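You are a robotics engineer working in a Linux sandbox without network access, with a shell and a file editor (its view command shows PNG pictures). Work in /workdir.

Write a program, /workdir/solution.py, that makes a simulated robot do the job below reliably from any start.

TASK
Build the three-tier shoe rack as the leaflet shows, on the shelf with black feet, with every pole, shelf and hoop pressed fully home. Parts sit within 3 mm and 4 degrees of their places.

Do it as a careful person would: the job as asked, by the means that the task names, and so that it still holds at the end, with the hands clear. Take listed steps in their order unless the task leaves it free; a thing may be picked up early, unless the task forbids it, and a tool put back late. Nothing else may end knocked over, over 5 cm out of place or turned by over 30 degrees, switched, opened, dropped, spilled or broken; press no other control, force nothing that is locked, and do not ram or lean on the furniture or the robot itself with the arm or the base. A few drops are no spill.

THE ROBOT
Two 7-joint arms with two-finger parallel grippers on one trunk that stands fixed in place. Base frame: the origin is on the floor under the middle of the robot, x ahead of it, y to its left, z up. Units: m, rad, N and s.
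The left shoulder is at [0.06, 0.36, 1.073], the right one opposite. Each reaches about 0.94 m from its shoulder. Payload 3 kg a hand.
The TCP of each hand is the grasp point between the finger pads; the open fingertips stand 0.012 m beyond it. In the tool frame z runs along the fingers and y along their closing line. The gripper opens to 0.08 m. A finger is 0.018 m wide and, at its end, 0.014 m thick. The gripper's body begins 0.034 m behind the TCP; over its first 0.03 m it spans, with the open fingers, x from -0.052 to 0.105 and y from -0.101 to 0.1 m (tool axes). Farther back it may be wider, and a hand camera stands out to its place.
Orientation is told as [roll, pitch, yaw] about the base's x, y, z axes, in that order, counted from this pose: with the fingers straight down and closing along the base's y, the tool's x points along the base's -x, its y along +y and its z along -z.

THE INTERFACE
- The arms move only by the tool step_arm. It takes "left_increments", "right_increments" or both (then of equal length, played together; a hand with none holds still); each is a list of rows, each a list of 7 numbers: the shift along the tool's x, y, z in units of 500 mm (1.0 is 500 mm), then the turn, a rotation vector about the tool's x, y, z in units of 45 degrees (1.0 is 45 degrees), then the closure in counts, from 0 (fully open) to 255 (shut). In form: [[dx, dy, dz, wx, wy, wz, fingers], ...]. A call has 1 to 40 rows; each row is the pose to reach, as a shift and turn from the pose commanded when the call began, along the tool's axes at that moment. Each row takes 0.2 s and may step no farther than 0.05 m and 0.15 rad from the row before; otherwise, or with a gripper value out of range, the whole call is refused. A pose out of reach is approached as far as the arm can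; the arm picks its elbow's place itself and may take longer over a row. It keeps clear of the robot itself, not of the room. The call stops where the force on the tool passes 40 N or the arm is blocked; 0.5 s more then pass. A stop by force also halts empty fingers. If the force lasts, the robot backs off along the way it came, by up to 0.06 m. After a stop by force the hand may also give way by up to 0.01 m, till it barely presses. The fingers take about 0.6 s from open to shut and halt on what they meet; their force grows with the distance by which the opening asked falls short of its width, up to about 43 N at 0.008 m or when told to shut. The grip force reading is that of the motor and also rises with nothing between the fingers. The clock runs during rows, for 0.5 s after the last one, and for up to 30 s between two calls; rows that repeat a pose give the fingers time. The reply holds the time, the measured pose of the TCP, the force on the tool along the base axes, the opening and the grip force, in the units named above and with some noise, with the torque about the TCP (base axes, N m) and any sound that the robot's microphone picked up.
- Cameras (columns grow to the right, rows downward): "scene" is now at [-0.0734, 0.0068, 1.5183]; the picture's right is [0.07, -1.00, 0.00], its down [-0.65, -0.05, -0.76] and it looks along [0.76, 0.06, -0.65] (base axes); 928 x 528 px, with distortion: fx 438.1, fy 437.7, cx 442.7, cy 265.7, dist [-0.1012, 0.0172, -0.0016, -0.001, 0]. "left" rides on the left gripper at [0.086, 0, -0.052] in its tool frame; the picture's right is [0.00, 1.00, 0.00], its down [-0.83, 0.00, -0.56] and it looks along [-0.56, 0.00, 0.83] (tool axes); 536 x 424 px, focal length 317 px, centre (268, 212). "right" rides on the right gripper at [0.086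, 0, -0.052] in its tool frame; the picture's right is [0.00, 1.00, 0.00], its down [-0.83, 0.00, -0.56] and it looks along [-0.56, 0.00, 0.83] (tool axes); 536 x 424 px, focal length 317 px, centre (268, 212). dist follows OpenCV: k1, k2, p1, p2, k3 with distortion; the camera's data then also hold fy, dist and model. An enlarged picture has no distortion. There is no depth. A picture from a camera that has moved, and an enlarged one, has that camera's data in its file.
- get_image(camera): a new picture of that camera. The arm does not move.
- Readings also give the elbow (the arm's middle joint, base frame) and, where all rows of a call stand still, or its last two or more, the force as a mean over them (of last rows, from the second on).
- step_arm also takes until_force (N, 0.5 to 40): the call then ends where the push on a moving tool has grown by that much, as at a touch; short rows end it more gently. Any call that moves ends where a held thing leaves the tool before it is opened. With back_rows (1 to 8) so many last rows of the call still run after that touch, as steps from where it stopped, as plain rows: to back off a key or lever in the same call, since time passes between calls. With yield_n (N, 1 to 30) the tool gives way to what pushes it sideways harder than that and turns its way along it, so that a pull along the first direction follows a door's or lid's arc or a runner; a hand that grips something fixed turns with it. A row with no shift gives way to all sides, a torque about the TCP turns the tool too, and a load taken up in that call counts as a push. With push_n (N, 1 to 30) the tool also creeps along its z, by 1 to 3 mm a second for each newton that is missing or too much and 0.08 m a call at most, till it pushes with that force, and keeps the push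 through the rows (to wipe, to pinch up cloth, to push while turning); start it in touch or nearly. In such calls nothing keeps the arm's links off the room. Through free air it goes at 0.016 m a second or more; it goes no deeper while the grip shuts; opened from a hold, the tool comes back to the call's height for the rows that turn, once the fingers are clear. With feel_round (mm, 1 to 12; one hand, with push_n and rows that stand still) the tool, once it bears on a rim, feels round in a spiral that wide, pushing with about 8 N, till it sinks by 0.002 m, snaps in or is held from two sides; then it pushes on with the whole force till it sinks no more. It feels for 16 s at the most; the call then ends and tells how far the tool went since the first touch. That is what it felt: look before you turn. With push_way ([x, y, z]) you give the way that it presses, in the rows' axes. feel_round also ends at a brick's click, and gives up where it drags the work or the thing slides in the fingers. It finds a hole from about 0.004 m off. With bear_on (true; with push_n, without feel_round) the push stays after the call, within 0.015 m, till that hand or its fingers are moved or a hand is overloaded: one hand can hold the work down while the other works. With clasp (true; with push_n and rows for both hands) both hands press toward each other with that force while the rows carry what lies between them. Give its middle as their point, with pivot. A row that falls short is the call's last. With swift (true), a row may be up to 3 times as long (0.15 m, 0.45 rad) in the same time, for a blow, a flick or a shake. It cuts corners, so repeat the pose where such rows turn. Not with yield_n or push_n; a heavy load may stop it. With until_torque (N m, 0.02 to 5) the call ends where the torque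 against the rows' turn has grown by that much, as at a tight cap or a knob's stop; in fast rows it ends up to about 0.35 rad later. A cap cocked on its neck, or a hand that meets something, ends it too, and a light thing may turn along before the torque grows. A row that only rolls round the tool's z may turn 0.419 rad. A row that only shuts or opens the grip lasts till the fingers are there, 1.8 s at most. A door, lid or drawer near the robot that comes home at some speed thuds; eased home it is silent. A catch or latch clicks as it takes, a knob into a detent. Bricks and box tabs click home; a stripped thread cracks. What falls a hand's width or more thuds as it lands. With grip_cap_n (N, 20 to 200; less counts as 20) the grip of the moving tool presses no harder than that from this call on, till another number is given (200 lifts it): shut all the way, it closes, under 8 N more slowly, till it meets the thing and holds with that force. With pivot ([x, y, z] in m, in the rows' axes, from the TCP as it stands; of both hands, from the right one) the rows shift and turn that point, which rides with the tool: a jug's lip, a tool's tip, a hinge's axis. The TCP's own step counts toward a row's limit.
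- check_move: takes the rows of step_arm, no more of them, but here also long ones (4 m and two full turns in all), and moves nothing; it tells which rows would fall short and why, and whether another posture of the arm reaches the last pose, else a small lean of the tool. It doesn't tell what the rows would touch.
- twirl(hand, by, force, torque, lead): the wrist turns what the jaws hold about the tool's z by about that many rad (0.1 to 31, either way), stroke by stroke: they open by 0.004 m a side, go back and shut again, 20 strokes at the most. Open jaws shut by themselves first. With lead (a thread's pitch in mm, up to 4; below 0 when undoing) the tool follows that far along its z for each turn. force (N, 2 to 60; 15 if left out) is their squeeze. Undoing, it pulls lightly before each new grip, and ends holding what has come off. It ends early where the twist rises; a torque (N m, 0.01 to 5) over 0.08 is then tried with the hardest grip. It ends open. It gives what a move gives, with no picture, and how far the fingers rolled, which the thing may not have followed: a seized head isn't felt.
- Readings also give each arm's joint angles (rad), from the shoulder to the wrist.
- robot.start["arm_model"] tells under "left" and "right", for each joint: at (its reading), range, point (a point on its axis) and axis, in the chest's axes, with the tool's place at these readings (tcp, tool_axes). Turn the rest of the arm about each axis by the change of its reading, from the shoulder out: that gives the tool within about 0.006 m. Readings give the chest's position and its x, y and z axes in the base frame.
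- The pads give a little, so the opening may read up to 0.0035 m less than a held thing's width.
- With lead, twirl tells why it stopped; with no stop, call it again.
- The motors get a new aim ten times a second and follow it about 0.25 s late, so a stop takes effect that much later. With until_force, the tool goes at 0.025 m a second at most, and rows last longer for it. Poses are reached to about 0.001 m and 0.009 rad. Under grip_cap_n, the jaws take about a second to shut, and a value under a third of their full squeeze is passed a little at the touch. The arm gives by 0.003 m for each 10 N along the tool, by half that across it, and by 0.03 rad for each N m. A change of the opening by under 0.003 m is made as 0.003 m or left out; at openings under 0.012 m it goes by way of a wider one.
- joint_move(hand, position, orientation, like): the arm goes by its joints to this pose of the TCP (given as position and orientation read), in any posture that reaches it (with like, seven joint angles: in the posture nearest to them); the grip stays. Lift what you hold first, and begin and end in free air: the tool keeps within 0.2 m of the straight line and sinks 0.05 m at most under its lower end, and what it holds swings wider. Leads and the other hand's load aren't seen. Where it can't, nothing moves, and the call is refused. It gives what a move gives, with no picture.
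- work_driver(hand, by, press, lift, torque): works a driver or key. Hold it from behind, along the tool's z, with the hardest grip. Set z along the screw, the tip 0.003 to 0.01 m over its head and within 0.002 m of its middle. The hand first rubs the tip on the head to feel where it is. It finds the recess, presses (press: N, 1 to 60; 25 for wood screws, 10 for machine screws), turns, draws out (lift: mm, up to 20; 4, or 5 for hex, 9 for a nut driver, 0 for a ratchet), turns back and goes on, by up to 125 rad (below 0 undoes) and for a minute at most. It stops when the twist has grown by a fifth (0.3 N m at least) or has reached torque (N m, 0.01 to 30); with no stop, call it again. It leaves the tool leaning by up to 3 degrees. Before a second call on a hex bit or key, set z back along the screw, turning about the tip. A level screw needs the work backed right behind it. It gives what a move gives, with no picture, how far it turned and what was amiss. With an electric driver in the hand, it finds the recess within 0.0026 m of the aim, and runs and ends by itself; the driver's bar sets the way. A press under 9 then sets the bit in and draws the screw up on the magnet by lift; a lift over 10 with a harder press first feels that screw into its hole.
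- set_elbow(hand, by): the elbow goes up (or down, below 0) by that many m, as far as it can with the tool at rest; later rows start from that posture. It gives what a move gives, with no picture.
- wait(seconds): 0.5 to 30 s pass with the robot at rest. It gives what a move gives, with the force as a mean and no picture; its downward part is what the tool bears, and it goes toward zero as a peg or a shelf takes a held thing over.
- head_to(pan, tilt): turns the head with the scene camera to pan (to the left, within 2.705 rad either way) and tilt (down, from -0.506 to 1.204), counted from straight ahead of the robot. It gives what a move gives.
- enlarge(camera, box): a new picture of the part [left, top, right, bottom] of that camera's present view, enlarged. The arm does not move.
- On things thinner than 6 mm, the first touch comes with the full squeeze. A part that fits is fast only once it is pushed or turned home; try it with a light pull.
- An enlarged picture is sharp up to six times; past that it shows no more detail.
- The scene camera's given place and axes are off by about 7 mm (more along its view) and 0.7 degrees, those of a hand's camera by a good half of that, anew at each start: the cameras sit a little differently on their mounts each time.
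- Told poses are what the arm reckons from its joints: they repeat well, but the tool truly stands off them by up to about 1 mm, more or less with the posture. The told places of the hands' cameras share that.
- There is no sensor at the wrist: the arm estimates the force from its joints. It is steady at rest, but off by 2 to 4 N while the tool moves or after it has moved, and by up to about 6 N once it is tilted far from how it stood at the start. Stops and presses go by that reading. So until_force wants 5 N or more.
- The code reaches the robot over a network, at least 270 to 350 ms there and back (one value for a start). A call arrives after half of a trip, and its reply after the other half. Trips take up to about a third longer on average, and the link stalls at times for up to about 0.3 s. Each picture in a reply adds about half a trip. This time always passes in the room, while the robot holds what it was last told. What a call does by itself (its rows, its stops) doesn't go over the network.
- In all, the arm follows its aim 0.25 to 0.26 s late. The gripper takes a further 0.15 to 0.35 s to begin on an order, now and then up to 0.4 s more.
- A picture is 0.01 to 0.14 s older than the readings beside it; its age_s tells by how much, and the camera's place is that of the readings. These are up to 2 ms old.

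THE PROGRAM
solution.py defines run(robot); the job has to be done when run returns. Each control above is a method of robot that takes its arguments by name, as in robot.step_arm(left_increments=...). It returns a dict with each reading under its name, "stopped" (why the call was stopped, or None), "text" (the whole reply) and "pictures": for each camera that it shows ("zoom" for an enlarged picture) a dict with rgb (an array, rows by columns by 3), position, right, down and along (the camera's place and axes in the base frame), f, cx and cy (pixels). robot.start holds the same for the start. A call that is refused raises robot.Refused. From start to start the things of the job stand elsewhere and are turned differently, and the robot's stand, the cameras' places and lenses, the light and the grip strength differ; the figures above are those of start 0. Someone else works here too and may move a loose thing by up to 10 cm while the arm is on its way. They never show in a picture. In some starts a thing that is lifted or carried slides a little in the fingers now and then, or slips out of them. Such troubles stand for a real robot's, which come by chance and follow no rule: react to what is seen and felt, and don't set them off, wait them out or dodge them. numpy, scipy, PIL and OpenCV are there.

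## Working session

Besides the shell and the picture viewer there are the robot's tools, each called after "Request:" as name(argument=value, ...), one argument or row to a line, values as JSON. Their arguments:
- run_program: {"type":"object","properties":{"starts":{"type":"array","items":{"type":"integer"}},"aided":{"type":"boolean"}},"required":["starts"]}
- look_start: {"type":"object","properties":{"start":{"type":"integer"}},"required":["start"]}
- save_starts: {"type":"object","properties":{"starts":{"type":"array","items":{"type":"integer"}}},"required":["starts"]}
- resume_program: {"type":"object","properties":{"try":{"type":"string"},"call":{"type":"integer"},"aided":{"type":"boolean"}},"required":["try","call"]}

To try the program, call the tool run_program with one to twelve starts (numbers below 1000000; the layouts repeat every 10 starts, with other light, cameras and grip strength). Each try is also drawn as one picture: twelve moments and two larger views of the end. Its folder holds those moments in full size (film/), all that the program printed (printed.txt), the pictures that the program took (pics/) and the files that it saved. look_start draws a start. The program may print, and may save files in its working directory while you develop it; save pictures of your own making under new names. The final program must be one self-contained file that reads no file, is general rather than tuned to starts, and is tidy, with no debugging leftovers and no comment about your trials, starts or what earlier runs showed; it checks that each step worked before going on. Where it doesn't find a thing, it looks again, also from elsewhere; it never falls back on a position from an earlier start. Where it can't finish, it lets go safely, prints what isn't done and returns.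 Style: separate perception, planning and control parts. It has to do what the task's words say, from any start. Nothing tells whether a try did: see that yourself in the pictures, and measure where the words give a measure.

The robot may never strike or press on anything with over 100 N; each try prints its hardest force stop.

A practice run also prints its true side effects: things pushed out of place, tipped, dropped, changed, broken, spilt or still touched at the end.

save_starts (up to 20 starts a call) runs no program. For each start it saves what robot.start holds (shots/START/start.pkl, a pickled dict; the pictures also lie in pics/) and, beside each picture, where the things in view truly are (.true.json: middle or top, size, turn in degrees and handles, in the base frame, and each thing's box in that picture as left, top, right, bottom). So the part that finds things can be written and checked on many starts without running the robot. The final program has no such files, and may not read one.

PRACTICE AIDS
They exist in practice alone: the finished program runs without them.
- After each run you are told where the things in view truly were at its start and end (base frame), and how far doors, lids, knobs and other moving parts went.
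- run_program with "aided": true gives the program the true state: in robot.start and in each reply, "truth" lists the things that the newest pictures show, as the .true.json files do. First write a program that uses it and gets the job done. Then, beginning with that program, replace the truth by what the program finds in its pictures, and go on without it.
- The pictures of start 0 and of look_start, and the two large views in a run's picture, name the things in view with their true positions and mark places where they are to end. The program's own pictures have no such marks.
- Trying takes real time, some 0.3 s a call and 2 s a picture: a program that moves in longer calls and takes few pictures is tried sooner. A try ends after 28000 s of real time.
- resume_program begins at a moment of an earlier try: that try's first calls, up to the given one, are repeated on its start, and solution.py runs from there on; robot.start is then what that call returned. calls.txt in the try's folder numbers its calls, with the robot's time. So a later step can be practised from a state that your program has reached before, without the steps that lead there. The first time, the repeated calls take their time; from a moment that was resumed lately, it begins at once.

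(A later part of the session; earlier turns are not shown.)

View /tmp/m.png

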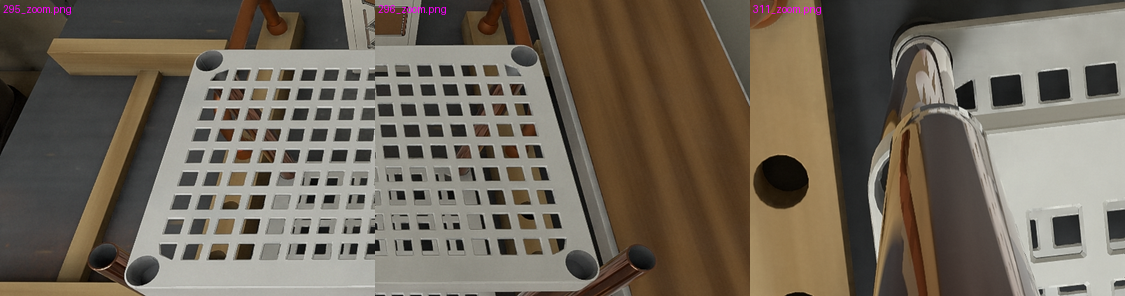

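```bash
cd /workdir; ls; ls dev dev/src; wc -l dev/src/*; cat dev/src/00_head.py dev/src/10_perception.py
```

```text
dev
pics
runs
shots
solution.py
start0
dev:
build.sh
cam.py
debug.py
e1.py
e2.py
e3.py
e4.py
e5.py
e6.py
e7.py
k1.py
k2.py
k3.py
k4.py
k5.py
l.sh
lib.py
libq.py
m1.py
m2.py
mont.py
off.py
p.sh
src
t1.py
t2.py
t3.py
t4.py
t5.py
t6.py
t7.py
t8.py
vis.py

dev/src:
00_head.py
10_perception.py
20_planning.py
30_control.py
40_job.py
50_poles.py
60_shelves.py
90_run.py
   68 dev/src/00_head.py
  368 dev/src/10_perception.py
  170 dev/src/20_planning.py
  207 dev/src/30_control.py
  160 dev/src/40_job.py
   96 dev/src/50_poles.py
  184 dev/src/60_shelves.py
    4 dev/src/90_run.py
 1257 total
"""Builds the three-tier shoe rack: poles, grid shelf, poles, wood-topped shelf, hoops.

The file has four parts: perception (pictures to places), planning (places to tool poses),
control (arms and cameras) and the job, which runs the leaflet's steps and checks each one.
Units are m, rad and N; places are in the base frame unless a name says otherwise.
"""
import itertools
from dataclasses import dataclass, field

import cv2
import numpy as np
from scipy.optimize import least_squares
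from scipy.spatial.transform import Rotation

# The kit's dimensions.
SHELF_HALF = np.array([0.2525, 0.1])          # half length, half width
SOCKET_HALF = np.array([0.2405, 0.088])       # socket centres from the shelf's middle
SOCKET_RADIUS = 0.0105
SOCKET_DEPTH = 0.017
SKIRT = 0.020                                 # from a shelf's top to where it bears on a pole
SPIGOT = 0.016
FOOTED_HEIGHT = 0.039                         # the footed shelf's top above the bench
RESTING_HEIGHT = 0.065                        # a spare shelf's top above the bench
POLE_LENGTH = 0.188
POLE_RADIUS = 0.011
POLE_BORE = 0.0097
TIP_RADIUS = 0.0099                           # a pole is a little thinner at its lower end
POLE_RISE = 0.172                             # a seated pole's top above its socket
CORNERS = np.array([[-1, -1], [-1, 1], [1, 1], [1, -1]])
ENDS = ((0, 1), (2, 3))                       # the corners of each short end

# The stretch of bench that is searched, and a first guess of its height that the survey corrects.
BENCH_X = (0.50, 1.16)
BENCH_Y = (-0.66, 0.62)
BENCH_GUESS = 0.75

SIDES = {'left': 1, 'right': -1}
UP = np.array([0.0, 0.0, 1.0])


class Trouble(Exception):
    """A step could not be done."""


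def turn(vector):
    return Rotation.from_rotvec(vector).as_matrix()


def turn_vector(matrix):
    return Rotation.from_matrix(matrix).as_rotvec()


def yawed(angle):
    return turn([0.0, 0.0, angle])


def unit(vector):
    return vector / np.linalg.norm(vector, axis=-1, keepdims=True)


def flat(vector):
    return np.array([vector[0], vector[1], 0.0])


def length(vector):
    return float(np.linalg.norm(vector))


# ---------------------------------------------------------------------------------------------
# Perception
# ---------------------------------------------------------------------------------------------

class View:
    """A picture without distortion. `mount` (shift, turn) corrects the camera's told pose."""

    def __init__(self, picture, mount):
        self.rgb = np.asarray(picture['rgb'], np.float32)
        self.told_position = np.array(picture['position'], float)
        self.told_axes = np.column_stack([picture['right'], picture['down'], picture['along']])
        self.f = picture['f']
        self.centre = np.array([picture['cx'], picture['cy']]) - 0.5
        self.remount(mount)

    def remount(self, mount):
        self.position, self.axes = self.placed(mount)

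    def placed(self, mount):
        return self.told_position + self.told_axes @ mount[:3], self.told_axes @ turn(mount[3:])

    def project(self, points):
        local = (points - self.position) @ self.axes
        return self.f * local[..., :2] / np.maximum(local[..., 2:], 1e-3) + self.centre

    def shows(self, points, margin=2):
        pixels = self.project(points)
        return ((pixels > margin) & (pixels < np.array(self.rgb.shape[1::-1]) - 1 - margin)).all(-1)

    def footprint(self, z):
        """Corners of the picture on the level plane at height z, cut off far away."""
        height, width = self.rgb.shape[:2]
        pixels = np.array([[0, 0], [width, 0], [0, height], [width, height]])
        rays = np.column_stack([(pixels - self.centre) / self.f, np.ones(4)]) @ self.axes.T
        return self.position + rays * ((z - self.position[2]) / np.minimum(rays[:, 2:], -0.1))

    def flatten(self, centre, half, step, axes=np.eye(3)):
        """The picture as it lies on a plane, where it is valid, and the plane's points."""
        across, down = (step * np.arange(-round(h / step), round(h / step) + 1) for h in half)
        points = centre + across[None, :, None] * axes[:, 0] + down[:, None, None] * axes[:, 1]
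        pixels = self.project(points).astype(np.float32)
        blur = max(0.6, 0.4 * step * self.f / length(centre - self.position))
        image = cv2.remap(cv2.GaussianBlur(self.rgb, (0, 0), blur), pixels, None,
                          cv2.INTER_LINEAR, borderMode=cv2.BORDER_REPLICATE)
        return image, self.shows(points), points


class Sighting:
    """A ring's middle as seen in a view: `point` lies on the ray to it, at the assumed height."""

    def __init__(self, view, point, radius, quality):
        self.view, self.point, self.radius, self.quality = view, point, radius, quality
        self.bearing = unit((point - view.position) @ view.axes)

    def miss(self, point, mount=None):
        """The offset of a place from the ray, with the view's own mount or with another."""
        view = self.view
        position, axes = (view.position, view.axes) if mount is None else view.placed(mount)
        ray, offset = axes @ self.bearing, point - position
        return offset - ray * (offset @ ray)

    def at_height(self, z):
        ray = self.view.axes @ self.bearing
        return self.view.position + ray * (z - self.view.position[2]) / ray[2]


def circle_points(angles):
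    return np.column_stack([np.cos(angles), np.sin(angles)])


def brightness(image):
    return image.mean(-1) / 130


def warmth(image):
    return (image[..., 0] - image[..., 2]) / 130


def redness(image):
    return 2.5 * (image[..., 0] - image[..., 2]) / (image.sum(-1) + 40)


def copper(image, valid):
    """1 where the picture is clearly redder than its grey parts, 0 where it is grey."""
    tint = np.log((image[..., 0] + 8) / (image[..., 1] + 8))
    return np.clip((tint - np.percentile(tint[valid], 25) - 0.03) / 0.08, 0, 1)


# A ring's radius, and the shade that rises from its inside to its outside.
RINGS = {'socket': (SOCKET_RADIUS, brightness), 'pole': (POLE_BORE, warmth)}


def ring_response(shade, valid, radius, width):
    """How well the shade rises outward on a circle round each pixel (1 at best)."""
    slope_y, slope_x = np.gradient(cv2.GaussianBlur(shade, (0, 0), width))
    weight = valid / (np.hypot(slope_x, slope_y) + 0.02)
    reach = int(radius + 3 * width)
    y, x = np.mgrid[-reach:reach + 1, -reach:reach + 1]
    distance = np.hypot(x, y) + 1e-6
    ring = np.exp(-0.5 * ((distance - radius) / width) ** 2)
    ring /= ring.sum() * distance
    return sum(cv2.filter2D(np.float32(slope * weight), -1, np.float32(ring * way),
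                            borderType=cv2.BORDER_CONSTANT)
               for slope, way in ((slope_x, x), (slope_y, y)))


def fit_ring(view, guess, kind, search=0.006, axes=np.eye(3)):
    """The socket or pole top near `guess`, fitted to its rim; None if there is none."""
    radius, shading = RINGS[kind]
    step = 0.0002
    image, valid, points = view.flatten(guess, [radius + search + 0.003] * 2, step, axes)
    shade = shading(image)
    response = ring_response(shade, valid, radius / step, 1.5)
    response[np.linalg.norm(points - guess, axis=-1) > search] = -1
    row, column = np.unravel_index(response.argmax(), response.shape)
    circle = np.array([column, row, radius / step])
    spokes = circle_points(np.linspace(0, 2 * np.pi, 120, endpoint=False))
    pixels_per_step = np.linalg.norm(
        view.project(guess + step * spokes @ axes[:, :2].T) - view.project(guess), axis=1)
    grain = np.clip(0.7 / pixels_per_step, 1.0, 3.0)

    def along_spokes(values, offsets):
        radii = circle[2] + grain[:, None] * offsets
        places = np.float32(circle[:2] + spokes[:, None] * radii[..., None])
        return cv2.remap(np.float32(values), places, None, cv2.INTER_LINEAR)

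    def off_circle(trial):
        return (np.linalg.norm(rim - trial[:2], axis=1) - trial[2]) / grain[good]

    for span in (3.5, 2.5):
        offsets = np.arange(-span, span + 0.1, 0.25)
        rise = along_spokes(shade, offsets + 1) - along_spokes(shade, offsets - 1)
        steepest = rise.argmax(1)
        good = (steepest > 0) & (steepest < len(offsets) - 1) & (rise.max(1) > 0.03)
        good &= along_spokes(valid, offsets).min(1) > 0.5
        if good.sum() < 25:
            return None
        weights = np.clip(rise - 0.7 * rise.max(1, keepdims=True), 0, None) + 1e-9
        radii = circle[2] + grain * (weights @ offsets / weights.sum(1))
        rim = (circle[:2] + spokes * radii[:, None])[good]
        circle = least_squares(off_circle, circle, loss='cauchy', f_scale=0.5).x
    quality = (np.abs(off_circle(circle)) < 1.0).sum() / len(spokes)
    if quality < 0.45 or abs(circle[2] * step / radius - 1) > 0.1:
        return None
    point = points[0, 0] + step * (axes[:, :2] @ circle[:2])
    return Sighting(view, point, circle[2] * step, quality)


def find_rings(view, z, kind):
    """All sockets or pole tops that the view shows at about height z over the bench."""
    step = 0.0007
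    corners = view.footprint(z)[:, :2]
    low = np.maximum(corners.min(0), [BENCH_X[0], BENCH_Y[0]])
    high = np.minimum(corners.max(0), [BENCH_X[1], BENCH_Y[1]])
    if (high - low).min() < 0.03:
        return []
    radius, shading = RINGS[kind]
    image, valid, points = view.flatten(np.append((low + high) / 2, z), (high - low) / 2, step)
    response = ring_response(shading(image), valid, radius / step, 1.0)
    peaks = (response == cv2.dilate(response, np.ones((21, 21)))) & (response > 0.3)
    best = points[peaks][np.argsort(-response[peaks])[:12]]
    rings = [fit_ring(view, point, kind, search=0.002) for point in best]
    return [ring for ring in rings if ring]


def find_all_rings(views, z, kind):
    """The rings of several overlapping views, each once."""
    rings = []
    for ring in sorted((r for view in views for r in find_rings(view, z, kind)),
                       key=lambda r: -r.quality):
        if all(length(ring.point - other.point) > 0.012 for other in rings):
            rings.append(ring)
    return rings


@dataclass
class Shelf:
    """A shelf's pose: the middle of its top, and axes along its length, its width and upward."""
    middle: np.ndarray
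    axes: np.ndarray
    sightings: dict = field(default_factory=dict)

    def point(self, along=0.0, across=0.0, up=0.0):
        return self.middle + self.axes @ [along, across, up]

    def sockets(self, up=0.0):
        return np.array([self.point(*(corner * SOCKET_HALF), up) for corner in CORNERS])

    def misfit(self):
        sockets = self.sockets()
        return max(length(seen.miss(sockets[k])) for k, seen in self.sightings.items())

    def facing(self, way):
        """The same shelf with its length axis toward `way`."""
        if self.axes[:, 0] @ way >= 0:
            return self
        return Shelf(self.middle, self.axes * [-1, -1, 1],
                     {(k + 2) % 4: seen for k, seen in self.sightings.items()})


def fit_shelf(guess, sightings, stiffness, pivot=None):
    """The pose that puts the sockets on their rays. `stiffness` weighs the guess in each of the
    pivot's x, y, z and the three turns against a ray's miss of one m."""
    pivot = guess.middle if pivot is None else pivot

    def moved(change):
        rotation = turn(change[3:])
        return Shelf(pivot + change[:3] + rotation @ (guess.middle - pivot), rotation @ guess.axes,
                     sightings)

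    def misses(change):
        sockets = moved(change).sockets()
        return np.concatenate([change * stiffness]
                              + [seen.miss(sockets[k]) for k, seen in sightings.items()])

    return moved(least_squares(misses, np.zeros(6)).x)


LYING_LEVEL = np.array([0, 0, 0, 10, 10, 0])
ON_THE_BENCH = np.array([0, 0, 1, 10, 10, 0])
IN_THE_HAND = np.array([0.02, 0.02, 0.02, 0.002, 0.002, 0.002])


def sight_end(view, shelf, end, kind, search):
    """The two sockets (or pole tops) of one end of a shelf, by corner, as far as they show."""
    places = shelf.sockets()[list(end)]
    single = {}
    for lower in (0, 0.02, -0.02, 0.04)[:1 + int(search / 0.012)]:
        rings = [ring for ring in find_rings(view, places[:, 2].mean() - lower, kind)
                 if ring.quality > 0.6]
        misses = [[ring.miss(place) for ring in rings] for place in places]
        pairs = [(length(a - b) + 0.1 * length(a + b), i, j)
                 for (i, a), (j, b) in itertools.product(*map(enumerate, misses))
                 if i != j and length(a + b) < 2 * search and length(a - b) < 0.004 + search / 3]
        if pairs:
            return dict(zip(end, (rings[k] for k in min(pairs)[1:])))
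        single.update({corner: ring for corner, place in zip(end, places) for ring in rings
                       if length(ring.miss(place)) < 0.006})
    return single


def find_shelves(views, z):
    """The level shelves at about height z of which at least three sockets show."""
    rings = [ring for ring in find_all_rings(views, z, 'socket') if ring.quality > 0.7]
    found = []
    for first, second in itertools.permutations(rings, 2):
        end = second.point - first.point
        scale = length(end) / (2 * SOCKET_HALF[1])
        if abs(scale - 1) > 0.08:
            continue
        along = np.cross(unit(end), UP)
        side = along * 2 * SOCKET_HALF[0] * scale
        sightings = {0: first, 1: second}
        for corner, place in ((2, second.point + side), (3, first.point + side)):
            nearest = min(rings, key=lambda ring: length(ring.point - place))
            if length(nearest.point - place) < 0.025:
                sightings[corner] = nearest
        if len(sightings) >= 3:
            guess = Shelf((first.point + second.point + side) / 2,
                          np.column_stack([along, unit(end), UP]))
            shelf = fit_shelf(guess, sightings, LYING_LEVEL)
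            if shelf.misfit() < 0.005:
                found.append(shelf)
    shelves = []
    for shelf in sorted(found, key=lambda s: -sum(r.quality for r in s.sightings.values())):
        taken = [id(ring) for other in shelves for ring in other.sightings.values()]
        if all(id(ring) not in taken for ring in shelf.sightings.values()):
            shelves.append(shelf)
    return shelves


def top_redness(views, shelf):
    """How brown the middle of a shelf's top looks."""
    values = []
    for view in views:
        image, valid, _ = view.flatten(shelf.middle, (0.2, 0.05), 0.004, shelf.axes)
        values.extend(redness(image)[valid])
    return np.median(values)


def find_poles(views, z):
    """The tops of the poles that stand with their tops at about height z."""
    poles = []
    for ring in find_all_rings(views, z, 'pole'):
        toward = unit(flat(ring.view.position - ring.point))
        flank = ring.point + toward * POLE_RADIUS - 0.02 * UP
        image, _, _ = ring.view.flatten(flank, (0.005, 0.012), 0.001,
                                        np.column_stack([np.cross(UP, toward), UP, toward]))
        inside, _, _ = ring.view.flatten(ring.point, (0.005, 0.005), 0.001)
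        copper = np.median(redness(image)) - np.median(redness(inside)) > 0.2
        if copper and ring.quality > 0.75 and abs(ring.radius / POLE_BORE - 1) < 0.07:
            poles.append(ring)
    return poles


def find_pole_tip(view, top, tip):
    """Where a held pole's lower end lies, from its outline near the expected `tip`."""
    step, search = 0.0001, 60
    toward = flat(view.position - tip)
    bearing = np.arctan2(toward[1], toward[0])
    grazing = np.arccos(TIP_RADIUS / length(toward))
    rises = np.linspace(0.002, 0.035, 20)
    angles = np.concatenate([grazing * np.linspace(-0.93, 0.93, 50), [grazing] * 20, [-grazing] * 20])
    rises = np.concatenate([np.zeros(50), rises, rises])
    normals = circle_points(bearing + angles)
    outline = tip + np.outer(rises, unit(top - tip))
    outline[:, :2] += TIP_RADIUS * normals
    rays = outline - view.position
    outline = view.position + rays * (tip[2] - view.position[2]) / rays[:, 2:]
    reach = np.abs(outline - tip).max(0)[:2] + (search + 25) * step
    if not view.shows(tip):
        return None
    image, valid, points = view.flatten(tip, reach, step)
    tinted = copper(image, valid)

    def window(values, place):
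        column, row = np.round((place - points[0, 0, :2]) / step).astype(int)
        return values[row - search:row + search + 1, column - search:column + search + 1]

    # The shiny pole mirrors many edges; its outline is the edge with copper on one side only.
    score = 0
    for place, out in zip(outline[:, :2], 0.001 * normals):
        edge = np.linalg.norm(window(image, place + out / 4) - window(image, place - out / 4), axis=-1)
        outside = window(tinted, place + out / 2)
        score += window(valid, place + out) / len(outline) * (
            edge / (edge + 15) * (1 - outside) + 0.3 * (window(tinted, place - 2 * out) - outside))
    row, column = np.unravel_index(score.argmax(), score.shape)
    note('tip score', score.max())
    if score.max() < 0.3 or max(abs(row - search), abs(column - search)) == search:
        return None
    return tip + step * np.array([column - search, row - search, 0])


def fit_mount(sightings, points, spread, points_known=False):
    """A camera's mount error, and the places that it saw. `sightings` holds (index of the
    place, sighting); `spread` is how far the mount's shift and turn are off as a rule."""
    points = np.array(points)

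    def unpack(values):
        return values[:6], points if points_known else points + values[6:].reshape(-1, 3)

    def misses(values):
        mount, places = unpack(values)
        return np.concatenate([seen.miss(places[k], mount) / 0.0004 for k, seen in sightings]
                              + [mount / np.repeat(spread, 3), values[6:] / 0.1])

    values = np.zeros(6 if points_known else 6 + points.size)
    for loss in ('linear', 'cauchy'):
        values = least_squares(misses, values, loss=loss, f_scale=2.0, x_scale=0.001).x
    mount, places = unpack(values)
    return mount, places, np.array([length(seen.miss(places[k], mount)) for k, seen in sightings])


def find_bench_edge(views, shelf, z):
    """The x of the bench's front edge: the first long, sharp change of colour before `shelf`."""
    step = 0.001
    xs = np.arange(shelf.sockets()[:, 0].min() - 0.06, BENCH_X[0] - 0.05, -step)
    points = np.stack(np.broadcast_arrays(
        xs[:, None], shelf.middle[1] + np.arange(-0.15, 0.15, 0.002), z), axis=-1)
    change = np.zeros(len(xs))
    for view in views:
        image = cv2.remap(cv2.GaussianBlur(view.rgb, (0, 0), 1.0),
                          np.float32(view.project(points)), None, cv2.INTER_LINEAR)
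        steps = np.linalg.norm(image[4:] - image[:-4], axis=-1) * view.shows(points, 12)[2:-2]
        change[2:-2] = np.maximum(change[2:-2], np.median(steps, axis=1))
    return xs[np.argmax(change > 0.5 * change.max())]
```

```bash
cd /workdir; cat dev/src/20_planning.py dev/src/30_control.py
```

```text
# ---------------------------------------------------------------------------------------------
# Planning
# ---------------------------------------------------------------------------------------------

FINGERS_DOWN = np.diag([-1.0, 1.0, -1.0])
FINGERTIP = 0.012                             # beyond the TCP
FINGER_EDGE = 0.008                           # from a fingertip's middle
PALM = 0.034                                  # behind the TCP
EASY_SPAN = 0.692                             # shoulder to wrist, with the elbow still bent
POLE_GRIP = 0.018                             # the TCP's depth under a held pole's top
DROOP = 0.115                                 # of a shelf that is held by its end
WRIST = 0.21                                  # behind the TCP
WRIST_ASIDE = 0.47                            # the best y for the wrist of a level hand
CAMERA = np.array([0.086, 0.0, -0.052])       # in the tool's axes

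# Joint angles that the arms should stay near.
PARKED = (-0.2, -0.8, 0.0, 2.3, 0.0, 1.3, -0.2)
REACHING = (0.1, 0.3, 0.0, 1.9, 0.0, 0.7)
WATCHING = (-0.3, -0.45, 0.85, 1.9, -0.5, 0.65, -2.2)
LEVEL_HAND = (-0.5, 0.4, 0.1, 2.6, 2.6, 1.5, -1.5)

# The palm, the hand camera and the box opposite it, as corners in the tool's axes.
HAND_BOXES = (((-0.024, -0.102, -0.06), (0.024, 0.102, -PALM)),
              ((-0.032, -0.102, -0.10), (0.032, 0.102, -0.06)),
              ((0.068, -0.016, -0.08), (0.108, 0.016, -0.038)),
              ((-0.052, -0.018, -0.10), (-0.03, 0.018, -0.05)))
HAND_POINTS = np.array([point for low, high in HAND_BOXES for point in itertools.product(
    *(np.linspace(a, b, 2 + int((b - a) / 0.008)) for a, b in zip(low, high)))])


def tool_axes(tilt, heading=0.0, roll=0.0):
    """Fingers down, tilted toward `heading` and rolled about themselves, all in degrees.
    Without roll the camera is behind the fingers; at 180 it is ahead of them."""
    tilt, heading, roll = np.radians([tilt, heading, roll])
    return yawed(heading) @ turn([0.0, -tilt, 0.0]) @ FINGERS_DOWN @ yawed(roll)


def reaching_posture(side, axes):
    """Joint angles for a tool that points downward; the camera turns by way of the outside."""
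    camera = np.cross(axes[:, 1], -UP)
    twist = np.arctan2(SIDES[side] * camera[1], -camera[0])
    return (*REACHING, 0.15 - (twist + 2 * np.pi * (twist < -2.0)))


class Reach:
    """How far an arm has to stretch for a pose."""

    def __init__(self, model, chest):
        points, along = np.array(model['point']), np.array(model['tool_axes'][2])
        wrist = points[5] - model['tcp']
        self.shoulder = points[1] + chest
        self.behind = -wrist @ along
        self.aside = length(wrist + self.behind * along)

    def span(self, position, axes):
        offset = position - self.behind * axes[:, 2] - self.shoulder
        axial = offset @ axes[:, 2]
        return np.hypot(axial, length(offset - axial * axes[:, 2]) - self.aside)

    def heading(self, position):
        offset = position - self.shoulder
        return np.degrees(np.arctan2(offset[1], offset[0]))

    def least_tilt(self, position, heading=0.0):
        for tilt in range(0, 90):
            if self.span(position, tool_axes(tilt, heading)) < EASY_SPAN:
                return tilt
        raise Trouble('a place is out of reach')


@dataclass
class Column:
    """Something to keep clear of, from its top down to the bench."""
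    top: np.ndarray
    half: np.ndarray
    axes: np.ndarray

    @classmethod
    def of_pole(cls, top):
        return cls(top, np.full(2, POLE_RADIUS), np.eye(3))

    @classmethod
    def of_shelf(cls, shelf):
        return cls(shelf.middle, SHELF_HALF, shelf.axes)

    def distance(self, points):
        local = (points - self.top) @ self.axes
        outside = np.column_stack([np.abs(local[:, :2]) - self.half, local[:, 2]])
        return (np.linalg.norm(np.maximum(outside, 0), axis=1) + np.minimum(outside.max(1), 0)).min()


def clearance(position, axes, columns):
    points = position + HAND_POINTS @ axes.T
    return min((column.distance(points) for column in columns), default=np.inf)


def first_clear(choices, room, enough=0.012):
    """The first choice that leaves enough room, or else the one that leaves most."""
    return max(choices, key=lambda choice: min(room(choice), enough))


def plan_pole(side, reach, top, socket, columns):
    """The tool's axes for taking the pole at `top` and for setting it into `socket`.
    Both have the same tilt, so the pole stays upright."""
    heading = reach.heading(socket) / 2
    least = reach.least_tilt(socket + (POLE_LENGTH - POLE_GRIP + 0.03) * UP, heading)
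    # Tilted far, a camera behind the fingers would lose sight of the pole's tip.
    choices = [(tilt, -SIDES[side] * swing, 0)
               for swing in (0, -25, 90, 75, 105) for tilt in (least, least + 6, least + 12)
               if tilt <= 18]
    choices += [(max(least, 10), SIDES[side] * swing, 180) for swing in (0, -20, 20)]
    grip = top - POLE_GRIP * UP
    choices = [choice for choice in choices if reach.span(top + 0.06 * UP, tool_axes(*choice)) < EASY_SPAN]
    if not choices:
        raise Trouble('a pole is out of reach')
    tilt, swing, roll = first_clear(choices, lambda c: clearance(grip, tool_axes(*c), columns))
    return tool_axes(tilt, swing, roll), tool_axes(tilt, heading, roll)


def calibration_poses(side, target, z):
    """Tool poses at height z from which the hand camera sees `target` from different sides."""
    for tilt, heading, roll, ahead in ((0, 0, 0, 0.07), (22, 0, 0, 0.16),
                                       (0, -60, 0, 0.03), (20, 20, 180, 0.0)):
        axes = tool_axes(tilt, SIDES[side] * heading, roll)
        yield flat(target) - ahead * np.cross(axes[:, 1], UP) + z * UP, axes


def watching_pose(side, middle):
    """The tool pose from which a hand's camera sees all of a shelf at `middle` from above."""
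    axes = tool_axes(64, 0, 180)
    return middle + [-0.24, 0.015 * SIDES[side], 0.42] - axes @ CAMERA, axes


def plan_shelf_grip(side, shelf):
    """The level tool's pose at a shelf's near end, with the palm against it. The grip is off
    centre where that keeps the wrist from straying out beside the bench."""
    along = shelf.axes[:, 0]
    wrist = shelf.point(-SHELF_HALF[0] + PALM - WRIST)
    across = np.clip(WRIST_ASIDE * SIDES[side] - wrist[1], -0.037, 0.025)
    return (shelf.point(-SHELF_HALF[0] + PALM, across, -0.005),
            tool_axes(90, np.degrees(np.arctan2(along[1], along[0])), -90 * SIDES[side]))


def carrying_path(start, goal):
    """Tool poses that swing a shelf round first and bring it forward late, so that its free end
    stays short of what stands at the back of the bench."""
    wrists = [position - WRIST * axes[:, 2] for position, axes in (start, goal)]
    twist = turn_vector(goal[1] @ start[1].T)
    for share in (0.25, 0.5, 0.75, 1.0):
        axes = turn(share * twist) @ start[1]
        wrist = wrists[0] + (wrists[1] - wrists[0]) * [share ** 2, share, share]
        yield wrist + WRIST * axes[:, 2], axes


def plan_press(reach, spot):
    """The tool's pose with the lowest edge of the shut fingertips on `spot`."""
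    heading = reach.heading(spot) / 2
    tilt = reach.least_tilt(spot + 0.045 * UP, heading)
    axes = tool_axes(tilt, heading)
    return spot - axes @ [FINGER_EDGE * min(tilt / 10, 1), 0, FINGERTIP], axes


def search_offsets():
    """Where to aim, relative to a hole, as one try after another misses it."""
    yield from (np.zeros(3), np.zeros(3))
    for radius, count in ((0.0012, 6), (0.0024, 10)):
        for k in range(count):
            yield yawed(2 * np.pi * (k // 2 / count + k % 2 / 2)) @ [radius, 0, 0]


# ---------------------------------------------------------------------------------------------
# Control
# ---------------------------------------------------------------------------------------------

class Slipped(Trouble):
    """The held thing has left the fingers."""


class Blocked(Trouble):
    """The arm met something, or fell short of its goal."""


class Arm:
    """One arm with its gripper; `link.readings` holds the newest reply."""

    def __init__(self, link, side):
        self.link, self.side = link, side
        start = link.readings
        self.reach = Reach(start['arm_model'][side], np.array(start['chest position']))
        self.closure = 0
        self.parked = False

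    def read(self, name):
        return np.array(self.link.readings[f'{self.side}_{name}'])

    @property
    def position(self):
        return self.read('position')

    @property
    def axes(self):
        return Rotation.from_euler('xyz', self.read('orientation')).as_matrix() @ FINGERS_DOWN

    @property
    def gap(self):
        return float(self.read('finger_gap'))

    def local(self, points):
        return (points - self.position) @ self.axes

    def world(self, points):
        return self.position + points @ self.axes.T

    def shift(self, offset, twist=np.zeros(3), pace=0.03, spin=0.1, touch=None):
        """A straight move by `offset` and `twist`, at most `pace` and `spin` a row.
        With `touch` it ends where the force grows by that much; tells if it ran to its end."""
        count = int(np.ceil(max(length(offset) / pace, length(twist) / spin, 1)))
        calls = -(-count // 40)
        count = -(-count // calls)
        options = {'until_force': touch} if touch else {}
        self.parked = False
        for _ in range(calls):
            whole = np.concatenate([offset @ self.axes / 0.5, twist @ self.axes / (np.pi / 4)]) / calls
            rows = [[*(whole * (k + 1) / count).tolist(), self.closure] for k in range(count)]
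            stopped = self.link.call('step_arm', **{f'{self.side}_increments': rows}, **options)
            if stopped and 'left the tool' in stopped:
                raise Slipped(f'a part slipped out of the {self.side} hand')
            if stopped and not touch:
                raise Blocked(f'the {self.side} arm was stopped')
            if stopped:
                return False
        return True

    def glide(self, position, axes=None, **how):
        twist = np.zeros(3) if axes is None else turn_vector(axes @ self.axes.T)
        return self.shift(position - self.position, twist, **how)

    def go(self, position, axes=None, within=0.002, **how):
        """A straight move through free air, made good until the tool is there."""
        for _ in range(3):
            self.glide(position, axes, **how)
            askew = 0 if axes is None else length(turn_vector(axes @ self.axes.T))
            if length(position - self.position) < within and askew < 0.006 + 3 * within:
                return
        if length(position - self.position) > 0.006 + within:
            raise Blocked(f'the {self.side} arm fell short')

    def rise_to(self, z):
        if z > self.position[2] + 0.005:
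            self.glide(flat(self.position) + z * UP)

    def swing(self, position, axes, posture=None):
        """A move by the joints, which also brings the arm into a known posture."""
        posture = reaching_posture(self.side, axes) if posture is None else posture
        angles = Rotation.from_matrix(axes @ FINGERS_DOWN).as_euler('xyz')
        self.parked = False
        if self.link.call('joint_move', hand=self.side, position=position.tolist(),
                          orientation=angles.tolist(), like=[float(q) for q in posture]):
            raise Blocked(f'the {self.side} arm was stopped')

    def park(self):
        if not self.parked:
            self.swing(np.array([0.38, 0.47 * SIDES[self.side], 1.25]), tool_axes(15), PARKED)
            self.parked = True

    def jaws(self, gap):
        """Opens the fingers to `gap`, or shuts them with 0."""
        closure = round(255 * (1 - gap / 0.08))
        if closure != self.closure or abs(self.gap - gap) > 0.004:
            self.closure = closure
            self.link.call('step_arm', **{f'{self.side}_increments': [[0, 0, 0, 0, 0, 0, closure]]})

    def press(self, force=33.0):
        """Presses straight down in steps until a joint snaps or the force is reached, then eases
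        off. The arm bends under the load, which is made good step by step and then taken back.
        Tells whether it snapped, and the lowest height."""
        start, axes, idle = self.position, self.axes, self.read('force')[2]
        offset, twist, snaps = np.zeros(3), np.zeros(3), self.link.snaps
        for _ in range(14):
            borne = self.read('force')[2] - idle
            if borne > force - 1.5 or self.link.snaps > snaps:
                break
            step = flat(start - self.position) - np.clip((force - borne) / 3000, 0.0015, 0.005) * UP
            bend = turn_vector(axes @ self.axes.T)
            if not self.shift(step, bend, pace=0.002, touch=30):
                return self.link.snaps > snaps, self.position[2]
            offset, twist = offset + step, twist + bend
        lowest = self.position[2]
        self.shift((lowest - start[2]) * UP - offset, -twist, pace=0.005)
        return self.link.snaps > snaps, lowest


class Link:
    """The calls to the robot, with the newest readings and a count of the snaps heard."""

    def __init__(self, robot):
        self.robot, self.readings, self.snaps = robot, robot.start, 0

    def call(self, name, **arguments):
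        try:
            self.readings = getattr(self.robot, name)(**arguments)
        except self.robot.Refused as refusal:
            raise Blocked(f'{name} was refused: {refusal}') from refusal
        self.snaps += str(self.readings.get('heard', '')).count('snap')
        return self.readings['stopped']

    def picture(self, camera):
        return self.robot.get_image(camera=camera)['pictures'][camera]

    def enlarged(self, camera, box):
        return self.robot.enlarge(camera=camera, box=[round(b) for b in box])['pictures']['zoom']


class Cameras:
    """Takes views, with each camera's mount error as far as it is known."""

    def __init__(self, link, arms):
        self.link, self.arms = link, arms
        self.mounts = {name: np.zeros(6) for name in ('scene', *arms)}
        self.lenses = {name: link.readings['pictures'][name] for name in self.mounts}
        self.seats = {}
        for side, arm in arms.items():
            view = View(self.lenses[side], self.mounts[side])
            self.seats[side] = arm.local(view.position), arm.axes.T @ view.axes

    def face_bench(self):
        self.link.call('head_to', pan=0.0, tilt=0.62)
        self.lenses['scene'] = self.link.picture('scene')

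    def whole(self, side):
        return View(self.link.picture(side), self.mounts[side])

    def pixels(self, camera, points):
        """Where places lie in a camera's whole picture."""
        lens, mount = self.lenses[camera], self.mounts[camera]
        if camera == 'scene':
            position = np.array(lens['position'])
            axes = np.column_stack([lens['right'], lens['down'], lens['along']])
        else:
            arm = self.arms[camera]
            position, axes = arm.world(self.seats[camera][0]), arm.axes @ self.seats[camera][1]
        local = (np.atleast_2d(points) - position - axes @ mount[:3]) @ axes @ turn(mount[3:])
        matrix = np.array([[lens['f'], 0, lens['cx']], [0, lens.get('fy', lens['f']), lens['cy']],
                           [0, 0, 1]])
        distortion = np.array(lens.get('dist', np.zeros(5)), float)
        return cv2.projectPoints(local, np.zeros(3), np.zeros(3), matrix, distortion)[0][:, 0]

    def enlarge(self, camera, middle, size):
        whole = np.array(self.lenses[camera]['rgb'].shape[1::-1])
        size = whole * np.clip((size / whole).max(), 1 / 6, 1)
        corner = np.clip(middle - size / 2, 0, whole - size)
        return View(self.link.enlarged(camera, [*corner, *(corner + size)]), self.mounts[camera])

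    def close_up(self, camera, points, margin):
        """An enlarged view of these places, with `margin` (m) round them."""
        corners = np.array(list(itertools.product((-margin, margin), repeat=3))) * [1, 1, 0.5]
        pixels = self.pixels(camera, (np.atleast_2d(points)[:, None] + corners).reshape(-1, 3))
        return self.enlarge(camera, (pixels.min(0) + pixels.max(0)) / 2, np.ptp(pixels, axis=0))

    def sight(self, camera, shelf, kind='socket', search=0.01):
        """The sockets of a shelf, or the pole tops in their places, from a close-up of each end."""
        sightings = {}
        for end in ENDS:
            view = self.close_up(camera, shelf.sockets()[list(end)], 0.015 + search)
            sightings.update(sight_end(view, shelf, end, kind, search))
        return sightings

    def survey(self, low, high):
        """Overlapping enlarged views of the bench between two heights."""
        pixels = self.pixels('scene', np.array(list(itertools.product(BENCH_X, BENCH_Y, (low, high)))))
        span = np.ptp(pixels, axis=0)
        counts = np.ceil(span / [210, 112]).astype(int)
        return [self.enlarge('scene', pixels.min(0) + span * (np.array(cell) + 0.5) / counts,
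                             span / counts + 16)
                for cell in itertools.product(range(counts[0]), range(counts[1]))]
```

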